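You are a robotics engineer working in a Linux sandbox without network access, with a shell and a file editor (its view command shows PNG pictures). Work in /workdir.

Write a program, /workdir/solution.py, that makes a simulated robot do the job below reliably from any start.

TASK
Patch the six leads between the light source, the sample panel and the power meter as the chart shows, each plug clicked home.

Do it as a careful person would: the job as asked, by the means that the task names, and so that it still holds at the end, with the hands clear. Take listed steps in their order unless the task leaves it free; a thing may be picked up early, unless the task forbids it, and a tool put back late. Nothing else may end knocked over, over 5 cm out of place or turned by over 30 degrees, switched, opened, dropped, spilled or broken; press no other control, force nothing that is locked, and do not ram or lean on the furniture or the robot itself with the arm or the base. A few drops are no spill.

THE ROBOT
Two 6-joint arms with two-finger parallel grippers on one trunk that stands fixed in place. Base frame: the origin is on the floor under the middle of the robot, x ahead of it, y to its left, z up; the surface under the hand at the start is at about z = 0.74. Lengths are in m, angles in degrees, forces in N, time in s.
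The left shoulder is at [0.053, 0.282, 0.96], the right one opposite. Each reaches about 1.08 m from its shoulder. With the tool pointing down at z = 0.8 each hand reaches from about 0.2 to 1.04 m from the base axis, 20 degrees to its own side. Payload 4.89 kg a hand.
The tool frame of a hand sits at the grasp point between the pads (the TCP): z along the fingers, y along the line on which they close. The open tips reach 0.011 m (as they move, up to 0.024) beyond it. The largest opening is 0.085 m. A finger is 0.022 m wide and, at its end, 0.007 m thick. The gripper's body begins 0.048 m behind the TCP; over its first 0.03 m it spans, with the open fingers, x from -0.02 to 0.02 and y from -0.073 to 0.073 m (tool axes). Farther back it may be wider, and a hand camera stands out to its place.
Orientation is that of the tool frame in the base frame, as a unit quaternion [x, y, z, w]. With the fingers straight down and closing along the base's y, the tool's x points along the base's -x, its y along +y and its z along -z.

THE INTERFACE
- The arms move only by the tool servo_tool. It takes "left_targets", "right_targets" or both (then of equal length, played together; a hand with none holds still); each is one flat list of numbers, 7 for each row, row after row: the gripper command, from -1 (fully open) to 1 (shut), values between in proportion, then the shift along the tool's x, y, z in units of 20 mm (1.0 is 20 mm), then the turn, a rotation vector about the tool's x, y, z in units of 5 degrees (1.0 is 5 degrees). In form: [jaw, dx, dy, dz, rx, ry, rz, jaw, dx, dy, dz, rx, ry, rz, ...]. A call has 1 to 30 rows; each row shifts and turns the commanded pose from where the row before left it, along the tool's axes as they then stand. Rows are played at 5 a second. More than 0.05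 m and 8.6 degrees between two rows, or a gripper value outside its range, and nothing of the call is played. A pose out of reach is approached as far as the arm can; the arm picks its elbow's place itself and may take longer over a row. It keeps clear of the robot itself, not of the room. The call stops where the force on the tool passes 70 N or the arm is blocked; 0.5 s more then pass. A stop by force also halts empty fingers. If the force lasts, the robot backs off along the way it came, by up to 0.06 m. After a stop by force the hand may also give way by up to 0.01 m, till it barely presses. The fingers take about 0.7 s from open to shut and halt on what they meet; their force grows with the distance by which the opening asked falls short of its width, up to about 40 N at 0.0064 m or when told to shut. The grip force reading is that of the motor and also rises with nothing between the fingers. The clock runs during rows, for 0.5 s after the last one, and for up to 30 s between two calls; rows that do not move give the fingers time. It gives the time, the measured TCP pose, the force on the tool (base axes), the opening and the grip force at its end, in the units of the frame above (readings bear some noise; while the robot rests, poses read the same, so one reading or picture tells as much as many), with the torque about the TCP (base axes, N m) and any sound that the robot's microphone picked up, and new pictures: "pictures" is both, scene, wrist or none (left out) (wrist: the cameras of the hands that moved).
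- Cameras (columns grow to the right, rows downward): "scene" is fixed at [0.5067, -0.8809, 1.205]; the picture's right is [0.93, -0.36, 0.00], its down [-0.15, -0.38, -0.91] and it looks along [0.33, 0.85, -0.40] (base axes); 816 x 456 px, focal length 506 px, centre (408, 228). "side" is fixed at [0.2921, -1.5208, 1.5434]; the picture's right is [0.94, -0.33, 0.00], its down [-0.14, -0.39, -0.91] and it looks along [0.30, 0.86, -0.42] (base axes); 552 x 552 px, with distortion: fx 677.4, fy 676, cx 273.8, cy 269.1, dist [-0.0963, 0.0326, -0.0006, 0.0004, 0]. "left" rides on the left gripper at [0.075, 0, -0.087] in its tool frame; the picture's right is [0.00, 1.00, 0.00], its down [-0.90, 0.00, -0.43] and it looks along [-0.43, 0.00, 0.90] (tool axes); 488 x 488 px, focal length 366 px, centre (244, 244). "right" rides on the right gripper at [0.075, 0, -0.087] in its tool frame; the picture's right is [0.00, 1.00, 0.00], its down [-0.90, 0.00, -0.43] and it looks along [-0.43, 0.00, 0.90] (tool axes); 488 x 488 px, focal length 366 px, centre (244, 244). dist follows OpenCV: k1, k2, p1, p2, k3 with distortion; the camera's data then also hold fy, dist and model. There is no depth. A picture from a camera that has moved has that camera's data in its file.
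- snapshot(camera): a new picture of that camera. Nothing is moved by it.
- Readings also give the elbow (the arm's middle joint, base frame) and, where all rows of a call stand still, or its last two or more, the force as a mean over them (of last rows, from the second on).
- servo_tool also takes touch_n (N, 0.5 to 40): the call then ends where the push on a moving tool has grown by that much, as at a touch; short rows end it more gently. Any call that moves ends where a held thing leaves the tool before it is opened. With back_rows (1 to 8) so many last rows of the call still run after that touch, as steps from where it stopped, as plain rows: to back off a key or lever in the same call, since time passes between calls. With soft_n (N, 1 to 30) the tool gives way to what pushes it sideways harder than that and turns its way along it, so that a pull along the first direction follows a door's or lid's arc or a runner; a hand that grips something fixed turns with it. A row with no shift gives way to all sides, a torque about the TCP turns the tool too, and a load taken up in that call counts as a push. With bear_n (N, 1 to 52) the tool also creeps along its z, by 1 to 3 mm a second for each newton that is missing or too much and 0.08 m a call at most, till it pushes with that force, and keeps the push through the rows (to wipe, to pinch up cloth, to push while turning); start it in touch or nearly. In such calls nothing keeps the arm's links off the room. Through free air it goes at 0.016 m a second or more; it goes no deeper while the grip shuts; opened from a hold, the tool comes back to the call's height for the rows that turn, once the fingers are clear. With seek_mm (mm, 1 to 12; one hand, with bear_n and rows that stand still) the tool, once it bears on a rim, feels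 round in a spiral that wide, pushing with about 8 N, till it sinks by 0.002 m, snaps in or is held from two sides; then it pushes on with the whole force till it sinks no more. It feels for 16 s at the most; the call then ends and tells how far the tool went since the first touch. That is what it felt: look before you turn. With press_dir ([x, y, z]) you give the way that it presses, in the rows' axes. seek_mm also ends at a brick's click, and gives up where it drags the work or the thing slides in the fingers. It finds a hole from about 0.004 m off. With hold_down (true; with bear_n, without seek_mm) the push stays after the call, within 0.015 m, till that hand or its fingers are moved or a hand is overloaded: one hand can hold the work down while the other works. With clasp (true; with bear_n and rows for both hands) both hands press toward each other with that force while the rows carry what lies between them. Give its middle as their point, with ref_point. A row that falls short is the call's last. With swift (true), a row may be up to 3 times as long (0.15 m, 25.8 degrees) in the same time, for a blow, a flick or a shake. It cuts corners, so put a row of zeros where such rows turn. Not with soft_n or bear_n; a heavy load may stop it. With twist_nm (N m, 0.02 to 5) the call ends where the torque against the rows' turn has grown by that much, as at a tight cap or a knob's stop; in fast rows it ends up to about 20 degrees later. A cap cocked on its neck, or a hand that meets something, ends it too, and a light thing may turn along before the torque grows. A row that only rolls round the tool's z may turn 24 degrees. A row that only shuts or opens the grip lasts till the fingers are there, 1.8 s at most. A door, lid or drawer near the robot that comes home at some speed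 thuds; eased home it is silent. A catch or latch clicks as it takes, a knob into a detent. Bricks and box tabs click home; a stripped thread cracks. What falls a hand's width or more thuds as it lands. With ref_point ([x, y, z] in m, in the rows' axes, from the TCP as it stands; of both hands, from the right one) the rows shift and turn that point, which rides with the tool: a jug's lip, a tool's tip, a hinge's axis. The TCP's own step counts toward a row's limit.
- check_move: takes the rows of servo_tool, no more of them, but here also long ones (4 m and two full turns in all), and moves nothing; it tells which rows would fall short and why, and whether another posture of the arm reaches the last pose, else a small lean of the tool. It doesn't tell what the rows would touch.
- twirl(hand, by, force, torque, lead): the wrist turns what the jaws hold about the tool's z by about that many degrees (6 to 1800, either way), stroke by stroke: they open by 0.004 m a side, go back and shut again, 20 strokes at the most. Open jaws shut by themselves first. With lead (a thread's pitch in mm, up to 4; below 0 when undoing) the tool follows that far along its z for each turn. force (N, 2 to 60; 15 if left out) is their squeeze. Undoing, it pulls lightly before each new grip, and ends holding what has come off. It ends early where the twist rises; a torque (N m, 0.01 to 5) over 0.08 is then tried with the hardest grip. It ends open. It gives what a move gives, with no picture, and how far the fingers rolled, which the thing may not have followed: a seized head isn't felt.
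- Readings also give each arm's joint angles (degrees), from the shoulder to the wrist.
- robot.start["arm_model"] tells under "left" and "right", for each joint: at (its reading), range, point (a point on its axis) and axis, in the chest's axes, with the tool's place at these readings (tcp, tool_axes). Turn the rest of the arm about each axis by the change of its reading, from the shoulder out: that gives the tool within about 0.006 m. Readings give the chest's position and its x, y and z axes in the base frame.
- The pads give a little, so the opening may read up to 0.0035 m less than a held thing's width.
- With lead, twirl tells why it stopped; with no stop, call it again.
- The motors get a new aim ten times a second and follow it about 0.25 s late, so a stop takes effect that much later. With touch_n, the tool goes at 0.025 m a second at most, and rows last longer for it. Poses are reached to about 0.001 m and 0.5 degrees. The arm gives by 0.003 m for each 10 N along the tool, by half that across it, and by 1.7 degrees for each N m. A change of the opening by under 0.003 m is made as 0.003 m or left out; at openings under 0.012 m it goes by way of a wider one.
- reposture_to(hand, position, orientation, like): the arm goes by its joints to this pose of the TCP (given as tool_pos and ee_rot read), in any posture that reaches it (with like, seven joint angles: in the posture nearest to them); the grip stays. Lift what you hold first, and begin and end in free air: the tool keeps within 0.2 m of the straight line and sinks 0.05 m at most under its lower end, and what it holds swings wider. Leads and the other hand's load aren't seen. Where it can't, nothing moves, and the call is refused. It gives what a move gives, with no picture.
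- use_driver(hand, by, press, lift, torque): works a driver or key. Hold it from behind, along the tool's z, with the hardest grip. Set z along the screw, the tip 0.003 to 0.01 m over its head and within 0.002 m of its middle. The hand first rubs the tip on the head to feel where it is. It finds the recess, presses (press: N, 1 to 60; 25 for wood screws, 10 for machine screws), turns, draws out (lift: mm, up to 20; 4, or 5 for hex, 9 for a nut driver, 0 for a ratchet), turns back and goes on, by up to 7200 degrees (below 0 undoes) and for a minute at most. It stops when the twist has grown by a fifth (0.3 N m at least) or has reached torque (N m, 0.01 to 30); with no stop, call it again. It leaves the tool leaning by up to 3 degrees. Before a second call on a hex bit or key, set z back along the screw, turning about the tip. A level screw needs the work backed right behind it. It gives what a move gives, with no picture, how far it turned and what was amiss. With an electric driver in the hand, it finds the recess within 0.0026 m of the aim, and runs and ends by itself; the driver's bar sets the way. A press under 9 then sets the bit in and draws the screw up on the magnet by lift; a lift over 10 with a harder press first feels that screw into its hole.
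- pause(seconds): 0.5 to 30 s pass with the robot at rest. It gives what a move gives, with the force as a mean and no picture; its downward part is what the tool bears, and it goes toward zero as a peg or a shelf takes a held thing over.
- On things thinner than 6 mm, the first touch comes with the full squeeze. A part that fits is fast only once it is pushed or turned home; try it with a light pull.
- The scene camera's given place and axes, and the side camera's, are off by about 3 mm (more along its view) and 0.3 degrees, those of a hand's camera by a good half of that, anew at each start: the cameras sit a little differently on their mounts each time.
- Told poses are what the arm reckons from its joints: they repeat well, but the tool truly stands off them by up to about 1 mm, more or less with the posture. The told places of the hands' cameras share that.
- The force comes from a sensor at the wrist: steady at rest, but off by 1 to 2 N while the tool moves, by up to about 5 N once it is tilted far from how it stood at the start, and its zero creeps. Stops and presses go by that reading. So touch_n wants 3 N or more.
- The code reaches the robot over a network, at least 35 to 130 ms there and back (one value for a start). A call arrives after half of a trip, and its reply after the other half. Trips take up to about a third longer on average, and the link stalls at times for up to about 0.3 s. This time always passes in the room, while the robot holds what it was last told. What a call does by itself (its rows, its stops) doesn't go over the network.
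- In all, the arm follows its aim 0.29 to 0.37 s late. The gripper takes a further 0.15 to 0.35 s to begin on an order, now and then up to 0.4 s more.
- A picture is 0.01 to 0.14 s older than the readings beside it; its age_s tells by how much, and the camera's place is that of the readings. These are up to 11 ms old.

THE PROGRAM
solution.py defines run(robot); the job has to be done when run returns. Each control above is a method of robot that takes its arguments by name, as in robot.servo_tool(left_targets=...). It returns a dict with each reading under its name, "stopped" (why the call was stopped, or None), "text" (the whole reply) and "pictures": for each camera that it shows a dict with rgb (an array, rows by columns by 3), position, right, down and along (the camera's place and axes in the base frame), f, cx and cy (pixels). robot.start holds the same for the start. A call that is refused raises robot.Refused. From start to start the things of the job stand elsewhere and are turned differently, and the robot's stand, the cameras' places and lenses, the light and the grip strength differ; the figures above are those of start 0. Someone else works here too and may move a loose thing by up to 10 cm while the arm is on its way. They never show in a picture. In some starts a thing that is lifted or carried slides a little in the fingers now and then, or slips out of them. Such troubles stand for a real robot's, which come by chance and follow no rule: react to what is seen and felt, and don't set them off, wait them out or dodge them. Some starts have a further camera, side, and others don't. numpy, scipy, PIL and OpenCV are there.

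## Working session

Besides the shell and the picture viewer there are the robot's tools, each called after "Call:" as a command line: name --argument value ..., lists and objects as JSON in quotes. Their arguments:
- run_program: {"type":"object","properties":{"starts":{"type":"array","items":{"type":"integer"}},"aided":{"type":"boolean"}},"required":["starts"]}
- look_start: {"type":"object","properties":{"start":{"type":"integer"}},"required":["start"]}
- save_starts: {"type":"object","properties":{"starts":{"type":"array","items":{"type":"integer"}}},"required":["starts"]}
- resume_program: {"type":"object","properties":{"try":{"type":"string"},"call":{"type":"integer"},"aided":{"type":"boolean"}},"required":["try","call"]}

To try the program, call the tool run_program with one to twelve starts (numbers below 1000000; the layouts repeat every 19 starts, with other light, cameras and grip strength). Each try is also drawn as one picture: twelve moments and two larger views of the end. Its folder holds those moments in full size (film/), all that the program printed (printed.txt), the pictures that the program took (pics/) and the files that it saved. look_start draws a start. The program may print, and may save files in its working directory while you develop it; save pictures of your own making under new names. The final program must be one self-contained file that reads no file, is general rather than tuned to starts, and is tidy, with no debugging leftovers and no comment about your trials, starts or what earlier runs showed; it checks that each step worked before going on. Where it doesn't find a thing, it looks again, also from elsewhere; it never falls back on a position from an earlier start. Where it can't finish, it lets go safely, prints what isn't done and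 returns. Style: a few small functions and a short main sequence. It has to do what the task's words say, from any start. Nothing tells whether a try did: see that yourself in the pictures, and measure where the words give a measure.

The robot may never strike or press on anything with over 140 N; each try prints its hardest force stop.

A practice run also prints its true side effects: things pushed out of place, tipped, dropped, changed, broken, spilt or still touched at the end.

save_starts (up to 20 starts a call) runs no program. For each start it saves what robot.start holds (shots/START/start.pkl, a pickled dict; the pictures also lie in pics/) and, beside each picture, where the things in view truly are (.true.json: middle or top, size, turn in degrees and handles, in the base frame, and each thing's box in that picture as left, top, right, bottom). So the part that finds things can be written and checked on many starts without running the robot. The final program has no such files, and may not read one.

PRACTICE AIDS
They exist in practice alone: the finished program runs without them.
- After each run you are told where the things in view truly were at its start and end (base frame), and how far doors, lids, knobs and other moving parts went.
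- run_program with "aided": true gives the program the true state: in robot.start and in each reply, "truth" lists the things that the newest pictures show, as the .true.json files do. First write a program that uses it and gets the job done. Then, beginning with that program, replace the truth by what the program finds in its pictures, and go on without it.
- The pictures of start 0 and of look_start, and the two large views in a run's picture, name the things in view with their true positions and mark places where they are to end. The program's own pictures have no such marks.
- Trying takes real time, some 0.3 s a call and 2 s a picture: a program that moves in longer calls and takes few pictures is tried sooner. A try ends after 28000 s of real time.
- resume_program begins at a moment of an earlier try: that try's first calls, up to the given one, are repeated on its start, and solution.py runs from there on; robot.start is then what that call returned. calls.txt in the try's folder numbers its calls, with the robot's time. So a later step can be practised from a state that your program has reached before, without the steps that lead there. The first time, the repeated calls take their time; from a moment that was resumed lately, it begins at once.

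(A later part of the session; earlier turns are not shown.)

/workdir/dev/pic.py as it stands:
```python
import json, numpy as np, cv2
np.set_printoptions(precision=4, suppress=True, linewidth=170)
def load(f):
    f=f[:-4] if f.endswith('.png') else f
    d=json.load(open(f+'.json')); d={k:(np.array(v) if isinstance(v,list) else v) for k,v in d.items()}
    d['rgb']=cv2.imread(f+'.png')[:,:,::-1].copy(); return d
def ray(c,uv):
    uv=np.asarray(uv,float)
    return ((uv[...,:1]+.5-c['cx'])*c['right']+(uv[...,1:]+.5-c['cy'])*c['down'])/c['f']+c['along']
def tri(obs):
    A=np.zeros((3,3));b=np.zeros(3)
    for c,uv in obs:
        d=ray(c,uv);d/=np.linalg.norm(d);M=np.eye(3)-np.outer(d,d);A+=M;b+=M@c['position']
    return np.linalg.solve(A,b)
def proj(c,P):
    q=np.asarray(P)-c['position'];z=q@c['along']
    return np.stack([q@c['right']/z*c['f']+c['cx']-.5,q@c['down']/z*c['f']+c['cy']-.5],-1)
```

```bash
cd /workdir; cat dev/p3_job.py
```

```text
# ---------------------------------------------------------------- the station

@dataclass
class Port:
    name: str
    places: dict  # as each hand sees it
    yaw: float = 0.0
    colour: str = ""
    filled: bool = False
    clicked: bool = False

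    @property
    def place(self):
        return np.mean(list(self.places.values()), axis=0)

    def ahead(self, hand, distance):
        """The point this far in front of the socket."""
        seen = self.places.get(hand.name, self.place)
        return np.r_[seen[:2], BENCH + PORT_HEIGHT] - distance * heading(self.yaw)


def group_sockets(seen):
    """The twelve ports from left to right, from each hand's sightings; None unless they make up the three boxes."""
    sideways = np.sort([place[1] for places in seen.values() for place in places])[::-1]
    groups = np.split(sideways, np.flatnonzero(np.diff(sideways) < -PORT_PITCH / 2) + 1)
    if len(groups) != len(PORT_NAMES):
        return None
    ports = []
    for name, group in zip(PORT_NAMES, groups):
        near = {hand: [place for place in places if group[-1] <= place[1] <= group[0]] for hand, places in seen.items()}
        ports.append(Port(name, {hand: np.median(places, axis=0) for hand, places in near.items() if places}))
    for box in (ports[:3], ports[3:9], ports[9:]):
        row = box[0].place - box[-1].place
        if abs(np.linalg.norm(row) - PORT_PITCH * (len(box) - 1)) > 0.01:
            return None
        for port in box:
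            port.yaw = np.degrees(np.arctan2(-row[0], row[1]))
    return ports


def find_ports(hands):
    """Look along the fronts of the boxes with both hands, from other distances too if need be."""
    seen = {hand.name: [] for hand in hands}
    for forward in (0.76, 0.81, 0.70):
        for hand in hands:
            hand.alone().set_gap(WIDE)
            views = [hand.look((np.array([forward, hand.side * aside - 0.08, 0.93]), (0.0, 35.0)))
                     for aside in (0.34, 0.19, 0.04)]
            calibrate(hand, views)
            seen[hand.name] += [place for view in views for place in find_sockets(view)]
        ports = group_sockets(seen)
        if ports:
            LOGV(*(f"{port.name} {port.yaw:.1f} {port.places}\n" for port in ports))  #DEV
            return ports
    raise Stuck("the twelve sockets were not found")


def assign_colours(hand, ports):
    """Read the chart, from other places too if need be, and give each port its lead's colour."""
    middle = np.mean([port.place for port in ports], axis=0)
    for back, aside, lean in ((0.13, 0.03, 65), (0.17, -0.06, 62), (0.17, 0.12, 62), (0.09, 0.0, 68), (0.22, 0.03, 70)):
        colours = read_chart(hand.look((np.array([middle[0] - back, middle[1] + aside, 1.0]), (0.0, lean))))
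        if colours:
            for port, colour in zip(ports, colours):
                port.colour = colour
            return
    raise Stuck("the chart could not be read")


class Station:
    """The ports, what was last seen of the loose plugs in front of them, and what has been tried."""

    def __init__(self, ports):
        self.ports = ports
        self.face = min(port.place[0] for port in ports)
        self.edge, self.middle = self.face - BENCH_DEPTH, np.mean([port.place[1] for port in ports])
        self.plugs, self.maps, self.tried, self.last = [], [], [], None

    def open_ports(self, colour=None):
        return [port for port in self.ports if not port.filled and colour in (None, port.colour)]

    def others(self, plug):
        return [other for other in self.plugs if other.colour != plug.colour or other.distance(plug) > 0.015]

    def mates(self, plug):
        return [other for other in self.others(plug) if other.colour == plug.colour]

    def tries(self, colour):
        return sum(grasp.part.colour == colour for grasp in self.tried)

    def map_around(self, view, place, size):
        return BenchMap(view, place[:2] - size, np.minimum(place[:2] + size, [self.face + 0.006, np.inf]))

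    def loose_plugs(self, bench, colour):
        """The map's plugs of this colour, without those that sit in a port."""
        seated = [bench.view.meet(bench.view.pixels(port.place - 0.02 * heading(port.yaw)), bench.corner, UP)
                  for port in self.ports if port.filled and port.colour == colour]
        return [plug for plug in bench.plugs(colour) if all(np.linalg.norm(plug.place - spot) > 0.015 for spot in seated)]

    def survey(self, hand):
        """Find the loose plugs from above; look from further places as long as some are missing."""
        self.plugs, self.maps = [], []
        hand.set_gap(WIDE)
        for back, aside, roll in ((0.19, 0.0, 0), (0.19, 0.0, -22), (0.19, 0.0, 22), (0.28, 0.1 * hand.side, 0)):
            spot = np.array([self.face - back, self.middle + aside, 1.11])
            while not hand.reaches(spot, (0.0, 0.0, roll)):
                spot[1] += 0.02 * hand.side
            view = hand.look((spot, (0.0, 0.0, roll + np.degrees(np.arctan2(self.middle + aside - spot[1], 0.45)))))
            self.maps.append(self.map_around(view, np.array([self.face, self.middle]), np.array([0.36, 0.55])))
            for colour in HUES:
                known = [plug for plug in self.plugs if plug.colour == colour]
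                wanted = len(self.open_ports(colour)) - len(known)
                if wanted:
                    self.plugs += [plug for plug in self.loose_plugs(self.maps[-1], colour)
                                   if all(plug.distance(other) > 0.015 for other in known)][:wanted]
            if len(self.plugs) == len(self.open_ports()):
                break
        LOGV("survey", *(f"{p.colour[0]}({p.place[0]:.3f},{p.place[1]:.3f},{p.yaw:.0f},{p.score:.1f})" for p in self.plugs))  #DEV

    def has_room(self, grasp, loose=()):
        """Whether the gripper fits there beside the boxes, the seated plugs and these loose ones."""
        position, angles = grasp.pose(0.0)
        points = position + (GRIPPER + np.sign(GRIPPER) * [0.0, (grasp.gap - STRADDLE) / 2, 0.0]) @ frame(*angles).T
        hit = (points[:, 0] > self.face - 0.0015) & (points[:, 2] < BENCH + BOX_HEIGHT)
        for port in self.ports:
            offset = points - port.place
            hit |= port.filled & (offset[:, 0] > -0.055) & (np.abs(offset[:, 1]) < 0.012) & (offset[:, 2] < 0.009)
        for plug in loose:
            along, across, above = np.array([heading(plug.yaw), heading(plug.yaw + 90.0), UP]) @ (points - plug.place).T
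            half = np.interp(along, [-0.025, -0.012, -0.01, PLUG_TIP], [0.002, 0.004, 0.007, 0.007], 0.0, 0.0)
            hit |= (np.abs(across) < half) & (above < 0.8 * half)
        return not hit.any()

    def fitted(self, hand, grasp, loose, spare):
        """The grasp, rolled just enough away from the boxes; None if it has no room or is out of reach."""
        for roll in range(0, grasp.most_roll + 1, 3):
            rolled = replace(grasp, roll=-roll * np.sign(grasp.yaw))
            if self.has_room(rolled, loose):
                return rolled if all(hand.reaches(*rolled.pose(height), spare) for height in (0.0, HOVER)) else None
        return None

    def best_grasp(self, hand, grasps, loose, spare=0.0):
        """The most promising of these grasps that the hand can make; what failed in the same place counts against one."""
        def failures(grasp):
            near = 0.02 if grasp.on_cable else 0.008
            return sum(old.along == grasp.along and old.part.distance(grasp.part) < near for old in self.tried)

        grasps = sorted((replace(grasp, cost=grasp.cost + 1.3 * failures(grasp)) for grasp in grasps
                         if self.tries(grasp.part.colour) < MOST_TRIES), key=lambda grasp: grasp.cost)
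        return next(filter(None, (self.fitted(hand, grasp, loose, spare) for grasp in grasps)), None)

    def can_take(self, hand, grasp):
        """Whether the hand can make this grasp, even if the plug ends up a little nearer to the boxes."""
        nearer = replace(grasp, part=replace(grasp.part, place=grasp.part.place + 0.006 * heading(0.0)))
        return hand.reaches(*nearer.pose(HOVER), 0.012) and self.has_room(nearer)

    def best_spot(self, plug, spots, usable, effort):
        """The clearest and nearest usable one of these places for the plug; a cable is better drawn than pushed."""
        def cost(spot):
            patch = spot.points(np.arange(-35, 40, 3), np.arange(-18, 19, 3))
            patch = patch[np.linalg.norm(patch - plug.moved(0.004).place, axis=1) > 0.02]
            backward = max(0.0, (plug.place - spot.place) @ heading(plug.yaw))
            covered = max(bench.values(bench.vivid, patch).mean() for bench in self.maps)
            return (2 * covered + effort * spot.distance(plug) + 2 * backward + abs(wrap(spot.yaw - plug.yaw)) / 1000
                    + 0.15 * sum(spot.distance(other) < 0.045 for other in others))

        others = self.others(plug)
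        spots = sorted((spot for spot in spots if self.edge + 0.055 < spot.place[0] < self.face - 0.06), key=cost)
        return next((spot for spot in spots if usable(spot) and self.has_room(by_housing(spot), others)), None)

    def free_spot(self, plug, hand, taker=None, way=by_housing):
        """A clear place where the hand can lay the plug that it holds, and the taker can take it in this way."""
        def usable(spot):
            return self.can_take(hand, by_housing(spot)) and self.can_take(taker or hand, way(spot))

        spots = [Plug(plug.colour, np.array([self.face - back, self.middle + aside, plug.place[2]]), share * plug.yaw)
                 for back in np.arange(0.08, 0.215, 0.015) for aside in np.arange(-0.34, 0.35, 0.02)
                 for share in (1.0, 0.5, 0.0)]
        return self.best_spot(plug, spots, usable, 1.5) or replace(plug, place=np.r_[self.face - 0.15, plug.place[1:]])


# ---------------------------------------------------------------- handling loose plugs

def close_look(hand, station, plug, grasp):
    """The plug as seen from just above it (None if it is no longer there), and the map around it."""
    over = replace(grasp, part=plug)
    hand.set_gap(STRADDLE)
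    bench = station.map_around(hand.look(over.pose(HOVER + 0.05), over.pose(HOVER)), plug.place, 0.08)
    same = [seen for seen in station.loose_plugs(bench, plug.colour) if seen.distance(plug) < 0.02]
    LOGV("close", *(f"({p.place[0]:.4f},{p.place[1]:.4f},{p.yaw:.1f},{p.score:.2f},{bench.crossed(p)})" for p in same))  #DEV
    return (same[0] if same else None), bench


def take(hand, grasp, level):
    """Feel for the bench astride the part and shut the fingers this high over it; whether they got down that far."""
    slope = abs(np.sin(np.radians(grasp.roll)))
    path = [grasp.pose(HOVER), grasp.pose(HOVER if grasp.roll else 0.02)]
    if abs(grasp.yaw - hand.angles[0]) > 25:
        path = [(hand.position + 0.06 * UP, hand.angles), grasp.pose(HOVER + 0.06), *path]
    hand.set_gap(grasp.gap)
    hand.move(*path)
    hand.move(grasp.pose(-0.003), touch_n=4)
    landed = hand.position[2] - grasp.pose(0.0)[0][2]
    LOGV("touch", round(landed * 1000, 1))  #DEV
    if landed < 0.0055:
        free = landed + (0.0013 if landed > 0.002 else 0.0005)  # so as not to rub a cable that a finger stands on
        hand.move(grasp.pose(max(level - slope * (grasp.gap / 2 + FINGER_THICK), free) - 0.003 * slope))
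        hand.grip(0.0)
        LOGV("gap", round(hand.gap * 1000, 1))  #DEV
    return hand.shut


def take_hanging(hand, grasp):
    """Shut the fingers on a cable that hangs from the bench's edge, a hand's width further down."""
    position, angles = grasp.pose(-0.1)
    before = position - 0.08 * heading(0.0)
    hand.move((before + 0.3 * UP, angles), (before, angles))
    hand.move((position, angles), touch_n=5)
    hand.grip(0.0)
    LOGV("gap", round(hand.gap * 1000, 1))  #DEV
    hand.ease((position - 0.045 * heading(0.0), angles), (position + [-0.045, 0.0, 0.16], angles))
    return hand.holds


def lies_flat(hand):
    """Whether the fingers hold a plug's housing squarely by its width."""
    return hand.holds and abs(hand.gap - PLUG_WIDTH) < 0.00095


def lies_on_side(hand):
    return hand.holds and abs(hand.gap - PLUG_HEIGHT - 0.0005) < 0.0015


def let_go(hand, station, gap=STRADDLE + 0.002):
    """Open the fingers and draw them out toward the ports, so that a loop that lies round one of them goes slack."""
    hand.grip(gap)
    out = hand.position - 0.05 * frame(hand.angles[0], 0.0, hand.angles[2])[:, 2]
    clear = np.array([np.clip(station.face - 0.1, out[0] - 0.04, out[0] + 0.07), out[1], max(BENCH + 0.17, out[2])])
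    hand.ease((out, hand.angles), (clear if hand.reaches(clear, hand.angles) else np.r_[out[:2], clear[2]], hand.angles))


def lifted(hand, station):
    """The first pose of a carry: above the seated plugs and away from the boxes."""
    return np.array([min(hand.position[0], station.face - 0.07), hand.position[1], BENCH + CARRY]), hand.angles


def pull_clear(hand, station, bench, plug):
    """Draw the held plug out from under cables that lie over its nose or its boot."""
    start, forward, ahead = hand.position, heading(plug.yaw), by_housing(plug.moved(0.05))
    if bench.strangers(plug, (19, 29), [-2, 0, 2]) > 0.08:
        LOGV("back out")  #DEV
        hand.ease((start + 0.002 * UP - 0.033 * forward, hand.angles))
    if (bench.strangers(plug, (-60, -7), [-2, 0, 2]) > 0.025 and ahead.part.place[0] < station.face - 0.06
            and station.has_room(ahead) and hand.reaches(*ahead.pose(0.0))):
        LOGV("draw on")  #DEV
        hand.ease((hand.position + 0.01 * UP, hand.angles), (start + 0.012 * UP + 0.05 * forward, hand.angles))


def lay_down(hand, station, hold, spot):
    """Carry the held plug to a spot on the bench, lower it till it touches and let go."""
    tip = spot.moved(PLUG_TIP).place
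    path = [hold.pose(tip + height * UP, spot.yaw) for height in (0.08, 0.014)]
    hand.ease(lifted(hand, station), *path)
    hand.move(hold.pose(tip - 0.003 * UP, spot.yaw), touch_n=3)
    let_go(hand, station)
    station.last = spot


def put_back(hand, station):
    """Give way to what pulls at the hand, and set down whatever its fingers hold, clear of the boxes."""
    pull = np.linalg.norm(hand.force)
    if pull > 6.0:
        hand.shift(0.03 * hand.force / pull, touch_n=SNAG)
    if hand.position[2] < BENCH:
        hand.shift(-0.05 * heading(0.0), touch_n=15)
        hand.shift(UP * (BENCH + CARRY - hand.position[2]), touch_n=15)
    elif hand.holds:
        hand.shift([min(0.0, station.face - 0.115 - hand.position[0]), 0.0, 0.0], touch_n=15)
        hand.shift(UP * (BENCH + FINGERTIP - hand.position[2]), touch_n=3)
    let_go(hand, station)


def slide(hand, station, plug, grasp, crossed):
    """Slide a plug along the bench to a place nearby where it can be picked up, out from under a cable if need be."""
    def usable(spot):
        end, outward = grasp.carried(plug, spot), np.sign(grasp.along) * heading(grasp.part.yaw)
< truncated 14 characters > ((not crossed and not grasp.on_cable or (end.part.place - grasp.part.place) @ outward > 0.04)
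                and end.part.place[0] > station.edge + 0.015 and hand.reaches(*end.pose(HOVER)) and station.has_room(end)
                and any(station.can_take(taker, by_housing(spot)) for taker in (hand, hand.other)))

    spots = [replace(plug, place=plug.place + by * heading(way), yaw=yaw) for by in (0.02, 0.032, 0.045, 0.06, 0.08, 0.11)
             for way in range(0, 360, 20) for yaw in {plug.yaw, np.clip(plug.yaw, -95.0, 95.0)}]
    spot = station.best_spot(plug, spots, usable, 6.0)
    LOGV("slide", spot and f"({spot.place[0]:.3f},{spot.place[1]:.3f},{spot.yaw:.0f})")  #DEV
    if spot:
        if take(hand, grasp, 0.0 if grasp.on_cable else 0.003) and grasp.on_cable == (hand.gap < 0.005):
            height = hand.position[2] - grasp.pose(0.0)[0][2] + 0.002
            hand.move(grasp.pose(height), grasp.carried(plug, spot).pose(height), step=0.006, touch_n=12)
            station.last = spot
        let_go(hand, station, grasp.gap + 0.002)


def fish(hand, station, grasp):
    """Lift a lead by its cable till the plug at its end hangs free, and lay it out along the bench."""
    LOGV("JOB", grasp.part.colour, "fish", hand.name, 0.0, 0.0)  #DEV
    LOGV(f"fish{grasp.part.place[:2].round(2)}{grasp.part.yaw}")  #DEV
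    station.tried.append(grasp)
    hand.alone().move(grasp.pose(0.2))
    if take_hanging(hand, grasp) if grasp.lean else take(hand, grasp, 0.0):
        top = np.array([station.face - 0.13, hand.position[1], BENCH + 0.33])
        inward = np.sign(station.middle - top[1])
        with suppress(Interrupted):
            hand.ease((hand.position + 0.02 * UP, hand.angles), (top, (grasp.yaw, 0.0)))
        hand.ease((top + [0.0, 0.2 * inward, -0.29], (grasp.yaw if abs(grasp.yaw) > 45 else -70.0 * inward, 0.0)))
    let_go(hand, station)


def pass_over(giver, station, plug):
    """Pass a plug that lies on its side to the other hand, the two at right angles; the new, flat hold or None."""
    def pose(hand, back=0.0):
        angles = (0.0, holds[hand].lean, -45.0 * hand.side)
        return meeting - frame(*angles) @ (holds[hand].middle + back * UP), angles

    taker, plug = giver.other, close_look(giver.alone(), station, plug, by_front(plug))[0]
    if not plug or not station.fitted(giver, by_front(plug), (), 0.0):
        return None
    if not (take(giver, by_front(plug), 0.003) and lies_on_side(giver)):
        return let_go(giver, station)
    meeting = np.array([station.face - 0.17, np.clip(plug.place[1], -0.15, 0.1), BENCH + 0.13])
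    holds = {giver: Hold.at(plug, giver.position, giver.angles),
             taker: Hold.at(plug, *by_housing(plug.moved(-0.007)).pose(0.0025))}
    giver.ease(lifted(giver, station), pose(giver))
    taker.set_gap(0.036)
    taker.move(pose(taker, 0.12), pose(taker, 0.03))
    taker.move(pose(taker), touch_n=6)
    if not taker.reply["stopped"]:
        taker.grip(0.0)
    LOGV("passed", round(taker.gap * 1000, 1))  #DEV
    keeper = taker if taker.holds and taker.gap > PLUG_HEIGHT - 0.001 else giver
    keeper.other.grip(STRADDLE)
    keeper.other.move(pose(keeper.other, 0.08))
    keeper.alone().ease(holds[keeper].pose(meeting + PLUG_TIP * heading(0.0), 0.0))
    return holds[taker] if lies_flat(taker) else put_back(keeper, station)


# ---------------------------------------------------------------- plugging in

def press_home(hand, station, port):
    """Push a plug that sticks in its socket the rest of the way, with the fingers behind its housing."""
    behind = port.ahead(hand, 0.056) - 0.003 * UP - frame(port.yaw, LEAN) @ [0.0, 0.0, FINGERTIP]
    hand.set_gap(STRADDLE)
    hand.move((behind + 0.07 * UP, (port.yaw, LEAN)), (behind + 0.02 * UP, (port.yaw, LEAN)))
    hand.move((behind, (port.yaw, LEAN)), touch_n=6)
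    hand.grip(0.009)
    hand.shift(0.032 * heading(port.yaw), step=0.002, touch_n=40)
    hand.shift(-(0.003 if hand.reply["stopped"] else 0.018) * heading(port.yaw))
    port.clicked = port.clicked or "snap" in hand.heard
    let_go(hand, station)


def push_in(hand, hold, port, seek):
    """Feed the held plug into the socket and push, harder each time, till it latches; how deep its tip is then."""
    def tip():
        return hand.position + hand.axes @ hold.point(PLUG_TIP)

    def depth():
        return (tip() - port.ahead(hand, 0.0)) @ forward

    forward = heading(port.yaw)
    hand.move(*(hold.pose(port.ahead(hand, distance), port.yaw) for distance in (0.013, -0.007)), step=0.003, touch_n=12)
    LOGV("fed", round(depth() * 1000, 1))  #DEV
    if -0.004 < depth() < 0.003:
        hand.play([[0.0] * 6] * 3, bear_n=10, seek_mm=seek, press_dir=(forward @ hand.axes).tolist())
        LOGV("sought", round(depth() * 1000, 1))  #DEV
    for goal in (0.017, 0.0215, 0.026):
        if depth() < 0.002 or "snap" in hand.heard:
            break
        hand.move(hold.pose(tip() + (goal - depth()) * forward, port.yaw), step=0.003, touch_n=40)
        LOGV("pushed", port.name, hand.heard, round(depth() * 1000, 1))  #DEV
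        if not hand.reply["stopped"]:
            hand.shift((depth() - goal) * forward)
    return depth()


def insert(hand, station, hold, port):
    """Carry the held plug to its port and click it home; lay it down again if it won't go in."""
    waiting = port.ahead(hand, 0.03) + 0.02 * UP
    path = [lifted(hand, station), hold.pose(waiting - 0.025 * heading(port.yaw) + 0.02 * UP, port.yaw)]
    for seek in (4, 7):
        hand.ease(*path, hold.pose(waiting, port.yaw))
        seen = measure_hold(hand, hand.look(), port.colour, hold)
        if not seen or not seen.fit_to_insert():
            break
        hold, hand.heard = seen, ""
        port.filled = push_in(hand, hold, port, seek) > 0.007 or "snap" in hand.heard
        if port.filled:
            port.clicked = "snap" in hand.heard
            let_go(hand, station)
            if not port.clicked:
                LOGV("press home")  #DEV
                press_home(hand, station, port)
            return
        path = [(hand.position - 0.025 * heading(port.yaw), hand.angles)]
    lying = Plug(port.colour, np.r_[hand.position[:2], BENCH + PLUG_HEIGHT / 2], port.yaw)
    lay_down(hand, station, hold, station.free_spot(lying, hand))


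def inspect(hands, station):
    """Look at the seated plugs: press home one that stands out, and count a port as open if its plug is gone."""
    for box in (station.ports[:3], station.ports[3:6], station.ports[6:9], station.ports[9:]):
        hand = max(hands, key=lambda hand: hand.side * (box[1].place[1] + 0.07)).alone()
        hand.set_gap(WIDE)
        view = hand.look((box[1].ahead(hand, 0.07) + 0.12 * UP, (0.0, 25.0)))
        maps = colour_maps(view.rgb)
        for port in box:
            top = Plug(port.colour, port.ahead(hand, 0.0) + UP * PLUG_HEIGHT / 2, port.yaw)
            front, body = (view.share(maps[port.colour], top.points(np.arange(*span), [-3, 0, 3]))
                           for span in ((-7, -3), (-27, -11)))
            LOGV("inspect", port.name, round(front, 2), round(body, 2))  #DEV
            if body < 0.3:
                port.filled = port.clicked = False
            elif front < 0.3 or not port.clicked:
                port.filled, hand.heard = True, ""
                press_home(hand, station, port)


# ---------------------------------------------------------------- the job

def serves(hand, port):
    return hand.reaches(port.place + [-0.02, 0.0, 0.03], (port.yaw, LEAN))


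def urgency(station, plug):
    """How soon a plug should be dealt with.

    First comes one that was just moved, then those at the bench's edge and beside the boxes, then the mate of a seated
    one, then lead by lead from the front, since the loop of a lead sweeps over what lies before it. Of a lead's two plugs
    the one that lies further back goes first, so that its cable doesn't cross the other.
    """
    clearance, last = station.face - plug.place[0], station.last
    behind = sum(np.sign((mate.place - plug.place) @ heading(plug.yaw)) for mate in station.mates(plug))
    return (0.9 * bool(last and last.colour == plug.colour and last.distance(plug) < 0.03)
            + 0.8 * (plug.moved(-0.09).place[0] < station.edge) + (clearance < 0.09) * (1.0 - 9 * clearance)
            + 0.3 * (len(station.open_ports(plug.colour)) == 1) + clearance + 0.06 * behind
            - 0.1 * max(station.tries(plug.colour) - 6, 0))


def bother(station, plug, port, hands):
    """What speaks against this port for the plug: plugs under it, and a mate that must cross over or change hands."""
    cost = 0.25 * sum(other.place[0] > station.face - 0.1 and abs(other.place[1] - port.place[1]) < 0.04
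                      for other in station.others(plug))
    for mate, rest in zip(station.mates(plug), [rest for rest in station.open_ports(plug.colour) if rest is not port]):
        cost += 0.04 * ((plug.place[1] > mate.place[1]) != (port.place[1] > rest.place[1]))
        cost += 0.08 * (not any(hand.reaches(*by_housing(mate).pose(HOVER)) and serves(hand, rest) for hand in hands))
    return cost


def choose(station, hands):
    """The next hand, plug, port and grasp, or None."""
    options = []
    for plug in station.plugs:
        grasps = max(station.maps, key=lambda bench: bench.match(plug)).grasps(plug)
        for hand in hands:
            grasp = station.best_grasp(hand, grasps, station.others(plug), spare=0.007)
            for port in station.open_ports(plug.colour) if grasp else ():
                indirect = bool(grasp.along or not serves(hand, port))
                cost = 0.1 * grasp.cost + 0.08 * indirect - 0.02 * hand.side * plug.place[1]
                cost += bother(station, plug, port, hands) - urgency(station, plug)
                options.append((cost, hand, plug, port, grasp))
    return min(options, key=lambda option: option[0])[1:] if options else None


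def choose_cable(station, hands, only_hanging):
    """A hand and a grasp on the cable of a lead that has a plug out of sight, or None."""
    known = station.plugs + [port for port in station.ports if port.filled]
    for colour in HUES:
        ends = [end.place for end in known if end.colour == colour]
        parts = [(bench, part) for bench in station.maps for part in bench.stretches(colour)] if len(ends) < 2 else []
        grasps = [Grasp(part.moved((station.edge + 0.012 - part.place[0]) / heading(part.yaw)[0]), -0.3, 0.0, WIDE, 45.0)
                  for _, part in parts if 0.01 < part.place[0] - station.edge < 0.03 and abs(part.yaw) < 65]
        if grasps or not only_hanging:
            grasps += [bench.pinch(part, -0.3, 2 * part.place[0] - sum(np.linalg.norm(part.place - end) for end in ends))
                       for bench, part in parts if station.edge + 0.02 < part.place[0] < station.face - 0.09]
        options = [(hand, grasp) for hand in hands if (grasp := station.best_grasp(hand, grasps, station.plugs, 0.03))]
        if options:
            return min(options, key=lambda option: option[1].cost - 0.1 * option[0].side * option[1].part.place[1])
    return None


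def deliver(hand, station, bench, plug, port):
    """Plug in the plug just taken, or lay it where it can be taken better; lay it down too if its cable catches."""
    hold, on_side = Hold.at(plug, hand.position, hand.angles), lies_on_side(hand)
    next_hand = hand if serves(hand.other if on_side else hand, port) else hand.other
    try:
        pull_clear(hand, station, bench, plug)
        if lies_flat(hand) and next_hand is hand:
            return insert(hand, station, hold, port)
        LOGV("relay")  #DEV
        lay_down(hand, station, hold, station.free_spot(plug, hand, next_hand, by_front if on_side else by_housing))
    except Interrupted as trouble:
        LOGV("snag", trouble)  #DEV
        if not hand.holds:
            raise
        return lay_down(hand, station, hold, station.free_spot(plug, hand))
    hold = on_side and pass_over(next_hand, station, station.last)
    return hold and insert(next_hand.other, station, hold, port)


def work_on(station, hand, plug, port, grasp):
    """One step toward patching a port: free the plug, hand it on or plug it in."""
    LOGV("JOB", plug.colour, port.name, hand.name, round(grasp.along, 3), grasp.roll)  #DEV
    hand.alone()
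    planned, bench, station.last = grasp, None, None
    if not grasp.on_cable:
        plug, bench = close_look(hand, station, plug, grasp)
        grasp = plug and station.best_grasp(hand, bench.grasps(plug), station.others(plug))
    station.tried.append(grasp or planned)
    if not grasp:
        return
    LOGV("grasp", round(grasp.along, 3), grasp.roll)  #DEV
    if grasp.along:
        slide(hand, station, plug, grasp, bench and bench.crossed(plug))
    elif take(hand, grasp, 0.0035) and PLUG_HEIGHT - 0.001 < hand.gap < PLUG_WIDTH + 0.003:
        deliver(hand, station, bench, plug, port)
    else:
        let_go(hand, station)


def next_step(station, hands):
    """Look over the bench and do what is most pressing; whether there was anything to do."""
    station.survey(min(hands[::-1], key=lambda hand: hand.parked).alone())
    job = choose(station, hands)
    cable = choose_cable(station, hands, only_hanging=bool(job))
    if cable:
        fish(cable[0], station, cable[1])
    elif job:
        work_on(station, *job)
    return bool(cable or job)


def recover(hand, station):
    for _ in range(5):
        with suppress(Interrupted):
            return put_back(hand, station)
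    raise Stuck(f"the {hand.name} hand is caught")


def patch_all(station, hands):
    """Work on the open ports for as long as a plug can be found and reached, and check the result."""
    checks = 0
    for _ in range(MOST_STEPS):
        try:
            if station.open_ports() and next_step(station, hands):
                continue
            inspect(hands, station)
            checks += 1
            if checks == 3 or not station.open_ports():
                return
        except Interrupted as trouble:
            LOGV("interrupted", trouble)  #DEV
            print(f"Freeing the {trouble.hand.name} hand: {trouble}")
            recover(trouble.hand, station)
            if trouble.hand.other.holds:
                recover(trouble.hand.other.alone(), station)


def run(robot):
    hands, ports = [Hand(robot, "left"), Hand(robot, "right")], []
    hands[1].other, hands[0].other = hands
    try:
        ports = find_ports(hands)
        assign_colours(hands[1], ports)
        patch_all(Station(ports), hands)
    except (Stuck, Interrupted) as trouble:
        print("Stopped:", trouble)
    for hand in hands:
        with suppress(Interrupted):
            hand.set_gap(max(hand.gap, STRADDLE))
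            hand.park(touch_n=SNAG)
    missing = [port.name for port in ports if not port.clicked] if ports else PORT_NAMES
    print("Not patched: " + ", ".join(missing) if missing else "All six leads are patched.")
```

```bash
cd /workdir; ls runs | tail -20; cat runs/025_start136/printed.txt; head -5 runs/025_start136/calls.txt; wc -l runs/025_start136/calls.txt; cat dev/devlog.py; cat dev/off.py; cat dev/t14.py | head -40; cat dev/t23.py
```

```text
024_start107
024_start108
024_start109
024_start110
024_start111
025_start131
025_start132
025_start133
025_start134
025_start135
025_start136
025_start137
025_start233
025_start236
025_start239
025_start242
025_start244
026_start0
026_start2
027_start136
Freeing the right hand: the cable is taut or the plug is lost
Freeing the right hand: stopped in row 10 (right hand): the force on the tool passed its limit at 89 N (the readings are from after the stop); the commanded pose is now the measured one
Freeing the right hand: stopped in row 6 (right hand): the force on the tool passed its limit at 93 N (the readings are from after the stop); the commanded pose is now the measured one
Freeing the right hand: the cable is taut or the plug is lost
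All six leads are patched.
1 2.6 s servo_tool
2 4.8 s servo_tool
3 6.9 s servo_tool
4 8.9 s servo_tool
5 12.3 s servo_tool
461 runs/025_start136/calls.txt


np.set_printoptions(precision=4, suppress=True, linewidth=200)
_LOGFILE = open('log.txt', 'w')
def LOGV(*a):
    print(*a, file=_LOGFILE, flush=True)
def LOG(hand, n, options):
    r = hand.reply
    extra = [l for l in r['text'].split('\n') if not l.startswith(('left', 'right', 'chest', 't:'))]
    LOG.calls += 1
    LOGV(f"  #{LOG.calls} t={r['t']} {hand.name[0]} n={n} p={hand.position} a={hand.angles.round(1)} f={hand.force} g={hand.gap*1000:.1f}",
          {k: v for k, v in options.items() if k != 'press_dir'} or '', 'PIC' if r.get('pictures') else '',
          ' | '.join(e.replace('the force on the tool changed by as much as was asked; the commanded pose now lies on the row\'s line, as far along as the tool got','TOUCH')[:260] for e in extra), r.get('heard') or '')
    if r.get('pictures') and r.get('truth'):
        import json; print(json.dumps([LOG.calls, r['truth']], default=lambda a: np.asarray(a).tolist()), file=_TRUTH, flush=True)
LOG.calls = 0
_TRUTH = open('truth.jsonl', 'w')

import sys, glob, pickle, json, time, os, re
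sys.path.insert(0,'/workdir/dev')
from pic import load
from pics import pics
os.chdir('/tmp'); exec(open('/workdir/solution.py').read()); os.chdir('/workdir')
def LOGV(*a): print(*a)
class Rb: start=pickle.load(open('/workdir/shots/0/start.pkl','rb'))
def nums(s): return np.array([float(x) for x in s.replace(',',' ').split()])
def state(line):
    h=Hand(Rb,'left' if line.split()[2]=='l' else 'right')
    h.position=nums(re.search(r'p=\[(.*?)\]',line)[1]); h.axes=frame(*nums(re.search(r'a=\[(.*?)\]',line)[1])); return h
def shifts(run):
    L=[l for l in open(f'/workdir/runs/{run}/log.txt') if l.startswith('fingers')]
    S={n:nums(re.findall(r'\[(.*?)\]',l)[-1])/1000 for n,l in zip(('left','right'),L)}
    if int(run[:3])<14:
        P=pics(run)
        for n,k in (('left',2),('right',5)):
            h=state(P[k][1]); p=load(P[k][0]); S[n]=(np.array(p['position'])+S[n]@np.array([p[q] for q in ('right','down','along')])-h.position)@h.axes
    return S
def views(run):
    S=shifts(run)
    for f,l,nx in pics(run):
        h=state(l); yield f,h,View(load(f),h.position+h.axes@S[h.name]),nx
# dry run of the planner on recorded surveys
exec(open('/workdir/dev/off.py').read())
def ports_of(run):
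    P=[]
    for l in open(f'runs/{run}/log.txt'):
        m=re.match(r"\s*(A|B|C|X|Y|Z|\d IN|\d OUT) (-?[\d.]+) (\{.*\})",l)
        if m: P.append(Port(m[1],eval(m[3].replace('array','np.array')),float(m[2])))
    for p,c in zip(P,'yellow orange purple orange green yellow red purple blue blue green red'.split()): p.colour=c
    return P
if __name__=='__main__':
  hands=[Hand(Rb,'left'),Hand(Rb,'right')]
  for run in sys.argv[1:]:
    S=Station(ports_of(run))
    V=[v for f,h,v,nx in views(run)]; first=[k for k,(f,l,nx) in enumerate(pics(run)) if nx[0].startswith('survey')][0]
    v=V[first]; t=time.time()
    S.maps=[S.map_around(v,np.array([S.face,S.middle]),np.array([.36,.55]))]
    S.plugs=[p for c in HUES for p in S.loose_plugs(S.maps[0],c)]
    print(run,len(S.plugs),round(time.time()-t,2))
    for p in sorted(S.plugs,key=lambda p:-p.place[0])[:5]:
        G=S.maps[0].grasps(p); print('  ',p.colour,p.place[:2],round(p.yaw),[(g and (round(g.along,3),g.roll,round(g.cost,2))) for g in (S.best_grasp(h,p,G) for h in hands)])
    t=time.time(); j=choose(S,hands); print('  ->',j[0].colour,j[0].place,j[1].name,j[2].name,j[3].along,j[3].roll,round(time.time()-t,2))
__name__='x'; exec(open('/workdir/dev/t14.py').read())
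def LOGV(*a): pass
hands=[Hand(Rb,'left'),Hand(Rb,'right')]; hands[1].other,hands[0].other=hands
def station_at(run,n=0,filled=()):
    S=Station(ports_of(run))
    for p in S.ports: p.filled=p.name.replace(' ','') in filled
    P=pics(run); V=[v for f,h,v,nx in views(run)]
    last=next(k for k,(f,l,nx) in enumerate(P) if nx[0].startswith('survey') and int(l.split()[0][1:])>=n); first=last
    while P[first-1][2][0].startswith('  #') and abs(state(P[first-1][1]).position[2]-1.11)<0.01: first-=1
    S.maps=[S.map_around(v,np.array([S.face,S.middle]),np.array([.36,.55])) for v in V[first:last+1]]
    S.plugs=[p for c in HUES for p in S.loose_plugs(S.maps[0],c)[:len(S.open_ports(c))]]
    return S
if len(sys.argv)>1:
  for run in sys.argv[1:]:
    S=station_at(run); out=[]
    while S.plugs:
        j=choose(S,hands)
        if not j: out.append('NONE'); break
        h,p,port,g=j; out.append(f"{p.colour[0]}{port.name.replace(' ','')}{h.name[0]}"+('' if not g.along else f'({g.along*1000:.0f}/{g.roll:.0f})')+('' if serves(h,port) else '*'))
        S.plugs=[q for q in S.plugs if q is not p]; port.filled=True
    print(run,' '.join(out))
```

```bash
cd /workdir; ls runs/025_start136 runs/025_start136/pics runs/025_start136/film | tr '\n' ' ' | fold -w 220; echo; awk '{d=$2-p; p=$2; printf "%s:%.1f ", $1, d}' runs/025_start136/calls.txt | fold -w 220; cat dev/sn.py dev/sm.py dev/pics.py
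```

```text
runs/025_start136: calls.txt film film.png pics printed.txt solution.py  runs/025_start136/film: 00_0s.png 01_38s.png 02_84s.png 03_128s.png 04_194s.png 05_274s.png 06_432s.png 07_599s.png 08_782s.png 09_920s.png 10_1076
s.png 11_1204s.png  runs/025_start136/pics: 000_left.json 000_left.png 000_right.json 000_right.png 000_scene.json 000_scene.png 000_side.json 000_side.png 002_left.json 002_left.png 003_left.json 003_left.png 005_left.j
son 005_left.png 008_right.json 008_right.png 009_right.json 009_right.png 010_right.json 010_right.png 012_right.json 012_right.png 013_right.json 013_right.png 016_left.json 016_left.png 027_left.json 027_left.png 038_
left.json 038_left.png 042_right.json 042_right.png 053_right.json 053_right.png 063_right.json 063_right.png 065_right.json 065_right.png 077_right.json 077_right.png 078_right.json 078_right.png 089_right.json 089_righ
t.png 097_right.json 097_right.png 098_right.json 098_right.png 109_right.json 109_right.png 110_right.json 110_right.png 120_right.json 120_right.png 129_right.json 129_right.png 140_right.json 140_right.png 141_right.j
son 141_right.png 151_right.json 151_right.png 152_right.json 152_right.png 162_right.json 162_right.png 169_right.json 169_right.png 170_right.json 170_right.png 180_right.json 180_right.png 187_right.json 187_right.png
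 188_right.json 188_right.png 197_right.json 197_right.png 205_right.json 205_right.png 206_right.json 206_right.png 215_right.json 215_right.png 222_right.json 222_right.png 224_right.json 224_right.png 232_right.json 2
32_right.png 240_right.json 240_right.png 241_right.json 241_right.png 250_right.json 250_right.png 257_right.json 257_right.png 259_left.json 259_left.png 269_left.json 269_left.png 271_right.json 271_right.png 293_righ
t.json 293_right.png 298_right.json 298_right.png 322_right.json 322_right.png 323_right.json 323_right.png 333_right.json 333_right.png 334_right.json 334_right.png 344_right.json 344_right.png 353_right.json 353_right.
png 354_right.json 354_right.png 362_right.json 362_right.png 363_right.json 363_right.png 373_right.json 373_right.png 374_right.json 374_right.png 384_right.json 384_right.png 385_right.json 385_right.png 394_right.jso
n 394_right.png 395_right.json 395_right.png 404_right.json 404_right.png 412_right.json 412_right.png 413_right.json 413_right.png 414_right.json 414_right.png 415_right.json 415_right.png 426_right.json 426_right.png 4
33_right.json 433_right.png 434_right.json 434_right.png 443_right.json 443_right.png 444_right.json 444_right.png 446_right.json 446_right.png 454_right.json 454_right.png 462_right.json 462_right.png 463_right.json 463
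_right.png 482_right.json 482_right.png 483_right.json 483_right.png 484_right.json 484_right.png 485_right.json 485_right.png 495_right.json 495_right.png 496_right.json 496_right.png 504_right.json 504_right.png 512_le
ft.json 512_left.png 514_right.json 514_right.png 515_right.json 515_right.png 516_right.json 516_right.png 
1:2.6 2:2.2 3:2.1 4:2.0 5:3.4 6:2.4 7:2.1 8:2.0 9:2.2 10:2.9 11:4.6 12:3.5 13:1.7 14:1.8 15:1.1 16:1.6 17:4.0 18:8.3 19:2.1 20:1.2 21:4.0 22:7.1 23:1.6 24:1.1 25:1.8 26:2.8 27:3.5 28:2.8 29:5.1 30:4.0 31:1.6 32:1.8 33:1.
1 34:1.4 35:4.1 36:7.5 37:2.1 38:1.2 39:4.1 40:3.2 41:1.6 42:1.0 43:1.4 44:2.9 45:3.4 46:2.2 47:5.2 48:2.2 49:3.9 50:1.1 51:1.6 52:3.4 53:1.4 54:2.8 55:4.7 56:3.4 57:5.2 58:1.7 59:1.9 60:1.0 61:1.4 62:4.1 63:20.4 64:2.1 
65:1.2 66:4.1 67:1.6 68:1.0 69:1.9 70:2.8 71:3.4 72:2.9 73:5.0 74:1.8 75:1.9 76:1.0 77:1.4 78:1.8 79:1.4 80:2.9 81:4.5 82:3.0 83:5.2 84:1.6 85:1.8 86:1.0 87:1.4 88:4.0 89:5.7 90:2.1 91:1.2 92:4.3 93:4.0 94:1.4 95:1.1 96:
1.5 97:2.8 98:3.4 99:2.6 100:5.4 101:1.8 102:1.1 103:1.4 104:5.3 105:1.7 106:2.8 107:5.5 108:3.0 109:3.9 110:1.6 111:1.8 112:1.1 113:1.4 114:2.5 115:1.9 116:2.8 117:4.5 118:3.4 119:5.9 120:1.6 121:1.8 122:1.0 123:1.4 124
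:4.1 125:9.3 126:2.2 127:1.3 128:4.1 129:1.6 130:1.0 131:2.4 132:2.8 133:3.5 134:2.4 135:4.2 136:1.5 137:1.8 138:1.3 139:1.6 140:4.1 141:8.7 142:2.0 143:1.2 144:4.1 145:1.7 146:1.0 147:2.5 148:2.9 149:3.4 150:2.4 151:4.4
 152:1.5 153:1.9 154:1.0 155:1.4 156:4.0 157:4.8 158:2.1 159:1.2 160:4.2 161:1.6 162:1.0 163:1.8 164:2.8 165:3.5 166:2.6 167:4.2 168:1.6 169:1.8 170:1.1 171:1.4 172:4.0 173:5.2 174:2.1 175:1.2 176:4.3 177:1.6 178:1.0 179
:1.8 180:2.9 181:3.4 182:2.4 183:3.5 184:1.6 185:1.9 186:1.0 187:1.5 188:4.1 189:4.8 190:2.1 191:1.2 192:4.1 193:1.6 194:1.0 195:1.8 196:2.9 197:3.4 198:2.8 199:4.0 200:1.6 201:1.9 202:1.0 203:1.7 204:4.0 205:7.0 206:2.1
 207:1.3 208:4.1 209:1.6 210:1.0 211:1.9 212:2.8 213:3.4 214:2.4 215:3.3 216:3.6 217:1.7 218:1.8 219:1.0 220:1.6 221:3.4 222:1.5 223:2.8 224:5.0 225:3.4 226:3.8 227:4.6 228:1.6 229:1.8 230:1.0 231:1.4 232:4.0 233:5.4 234
:1.4 235:4.0 236:1.3 237:1.3 238:1.4 239:1.1 240:6.4 241:3.6 242:1.6 243:1.6 244:1.9 245:2.8 246:4.4 247:3.4 248:2.1 249:2.0 250:2.8 251:2.2 252:2.6 253:2.1 254:1.8 255:1.5 256:1.6 257:1.4 258:1.4 259:1.4 260:1.5 261:2.0
 262:1.0 263:2.5 264:1.4 265:1.4 266:1.5 267:2.0 268:1.0 269:2.4 270:1.5 271:2.2 272:1.0 273:3.0 274:1.2 275:2.0 276:4.3 277:1.9 278:1.8 279:1.0 280:1.6 281:2.8 282:1.4 283:2.9 284:4.5 285:3.4 286:4.5 287:1.7 288:1.8 289
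:1.0 290:1.5 291:1.2 292:2.8 293:3.6 294:4.4 295:2.2 296:1.2 297:1.9 298:1.4 299:3.5 300:1.6 301:1.4 302:2.8 303:4.5 304:2.2 305:3.1 306:1.8 307:1.8 308:1.1 309:1.4 310:1.4 311:2.8 312:4.6 313:2.4 314:3.1 315:2.1 316:3.8
 317:1.0 318:1.6 319:2.7 320:2.3 321:2.8 322:4.1 323:2.4 324:3.1 325:1.6 326:3.9 327:1.0 328:1.6 329:3.4 330:1.3 331:2.8 332:4.8 333:2.4 334:3.4 335:2.1 336:3.9 337:1.0 338:1.6 339:4.3 340:1.2 341:2.8 342:4.6 343:2.6 344
:3.2 345:1.8 346:1.9 347:1.0 348:1.4 349:4.1 350:7.4 351:2.1 352:1.2 353:1.9 354:1.6 355:3.4 356:1.7 357:1.4 358:2.8 359:4.5 360:3.0 361:3.7 362:3.3 363:4.7 364:1.6 365:1.9 366:1.0 367:1.6 368:1.2 369:2.9 370:3.5 371:6.0
 372:2.1 373:1.2 374:4.1 375:1.6 376:1.1 377:2.3 378:2.8 379:3.4 380:2.2 381:3.7 382:1.6 383:1.7 384:1.0 385:1.5 386:2.8 387:1.4 388:2.9 389:4.7 390:2.9 391:2.0 392:3.8 393:1.5 394:1.9 395:1.1 396:1.4 397:4.0 398:2.3 399
:2.1 400:1.2 401:1.9 402:5.1 403:3.4 404:1.8 405:1.9 406:2.8 407:4.6 408:2.6 409:3.4 410:1.5 411:1.9 412:1.0 413:1.6 414:1.8 415:1.5 416:1.4 417:3.8 418:1.6 419:1.3 420:1.2 421:2.0 422:1.4 423:3.8 424:1.4 425:2.8 426:4.5
 427:2.4 428:3.4 429:3.1 430:3.4 431:1.9 432:1.8 433:1.0 434:1.5 435:3.4 436:1.2 437:2.8 438:5.4 439:2.5 440:3.3 441:1.7 442:1.9 443:1.1 444:1.4 445:4.0 446:6.8 447:2.1 448:1.2 449:4.1 450:1.6 451:1.0 452:1.8 453:2.8 454
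:3.5 455:2.2 456:3.0 457:2.9 458:3.6 459:1.9 460:2.3 461:12.7 """sn.py RUN scale cols crop n n n : chosen wrist pictures"""
import sys,cv2,numpy as np
sys.path.insert(0,'/workdir/dev')
from pics import pics
run,sc,cols=sys.argv[1],float(sys.argv[2]),int(sys.argv[3]); c=[int(v) for v in sys.argv[4].split(',')] if sys.argv[4]!='-' else [0,0,488,488]
P=[(int(l.split()[0][1:]),f,nx) for f,l,nx in pics(run)]; T=[]
for want in map(int,sys.argv[5:]):
    n,f,nx=next(p for p in P if p[0]>=want)
    im=cv2.resize(cv2.imread(f)[c[1]:c[3],c[0]:c[2]],None,fx=sc,fy=sc,interpolation=cv2.INTER_AREA if sc<1 else cv2.INTER_CUBIC)[::-1,::-1].copy()
    cv2.putText(im,f'#{n} '+nx[0][:6],(2,11),0,.45,(255,255,0),1); T.append(im)
h,w=T[0].shape[:2]; M=np.zeros((-(-len(T)//cols)*h,cols*w,3),np.uint8)
for k,i in enumerate(T): M[k//cols*h:k//cols*h+h,k%cols*w:k%cols*w+w]=i
cv2.imwrite('/workdir/dev/a.png',M)
"""sm.py scale cols crop RUN:n,n,n RUN:n ... : chosen wrist pictures from several runs"""
import sys,cv2,numpy as np
sys.path.insert(0,'/workdir/dev')
from pics import pics
sc,cols=float(sys.argv[1]),int(sys.argv[2]); c=[int(v) for v in sys.argv[3].split(',')] if sys.argv[3]!='-' else [0,0,488,488]; T=[]
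for arg in sys.argv[4:]:
    run,ns=arg.split(':')
    P=[(int(l.split()[0][1:]),f,nx) for f,l,nx in pics(run)]
    for want in map(int,ns.split(',')):
        n,f,nx=next(p for p in P if p[0]>=want)
        im=cv2.resize(cv2.imread(f)[c[1]:c[3],c[0]:c[2]],None,fx=sc,fy=sc,interpolation=cv2.INTER_AREA if sc<1 else cv2.INTER_CUBIC)[::-1,::-1].copy()
        cv2.putText(im,f'{run[9:]}#{n} '+nx[0][:6],(2,11),0,.45,(255,255,0),1); T.append(im)
h,w=T[0].shape[:2]; M=np.zeros((-(-len(T)//cols)*h,cols*w,3),np.uint8)
for k,i in enumerate(T): M[k//cols*h:k//cols*h+h,k%cols*w:k%cols*w+w]=i
cv2.imwrite('/workdir/dev/a.png',M)
"""pics.py run... -> list of (file, logline, following lines)"""
import re,glob,os
def pics(run):
    L=open(f'/workdir/runs/{run}/log.txt').read().split('\n')
    files=sorted((f for f in glob.glob(f'/workdir/runs/{run}/pics/*.png') if not os.path.basename(f).startswith('000') and 'scene' not in f and 'side' not in f),key=lambda f:int(os.path.basename(f).split('_')[0]))
    idx=[i for i,l in enumerate(L) if l.startswith('  #') and ' PIC' in l]
    assert len(idx)==len(files),(run,len(idx),len(files))
    return [(f,L[i],L[i+1:i+12]) for f,i in zip(files,idx)]
```

```bash
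cd /workdir; python3 - <<'E'
import cv2,numpy as np,json
T=[]
for n in ['250_right','257_right','259_left','269_left','271_right','293_right','298_right','322_right']:
    im=cv2.imread(f'runs/025_start136/pics/{n}.png')[::-1,::-1].copy()
    j=json.load(open(f'runs/025_start136/pics/{n}.json'))
    print(n,np.round(j['position'],3),np.round(j['along'],2))
    cv2.putText(im,n,(2,14),0,.5,(255,255,0),1); T.append(im)
cv2.imwrite('dev/a.png',np.vstack([np.hstack(T[:4]),np.hstack(T[4:])]))
E
```

```text
250_right [ 0.701 -0.086  0.903] [ 0.57  0.01 -0.82]
257_right [ 0.589 -0.152  1.199] [ 0.43 -0.   -0.9 ]
259_left [0.658 0.093 0.92 ] [ 0.08 -0.42 -0.9 ]
269_left [ 0.588 -0.102  1.196] [ 0.43 -0.08 -0.9 ]
271_right [0.721 0.151 0.907] [-0.14 -0.56 -0.81]
293_right [0.656 0.015 1.048] [ 0.26 -0.46 -0.85]
298_right [ 0.645 -0.033  1.091] [ 0.36 -0.33 -0.87]
322_right [ 0.588 -0.152  1.197] [ 0.43 -0.   -0.9 ]
```

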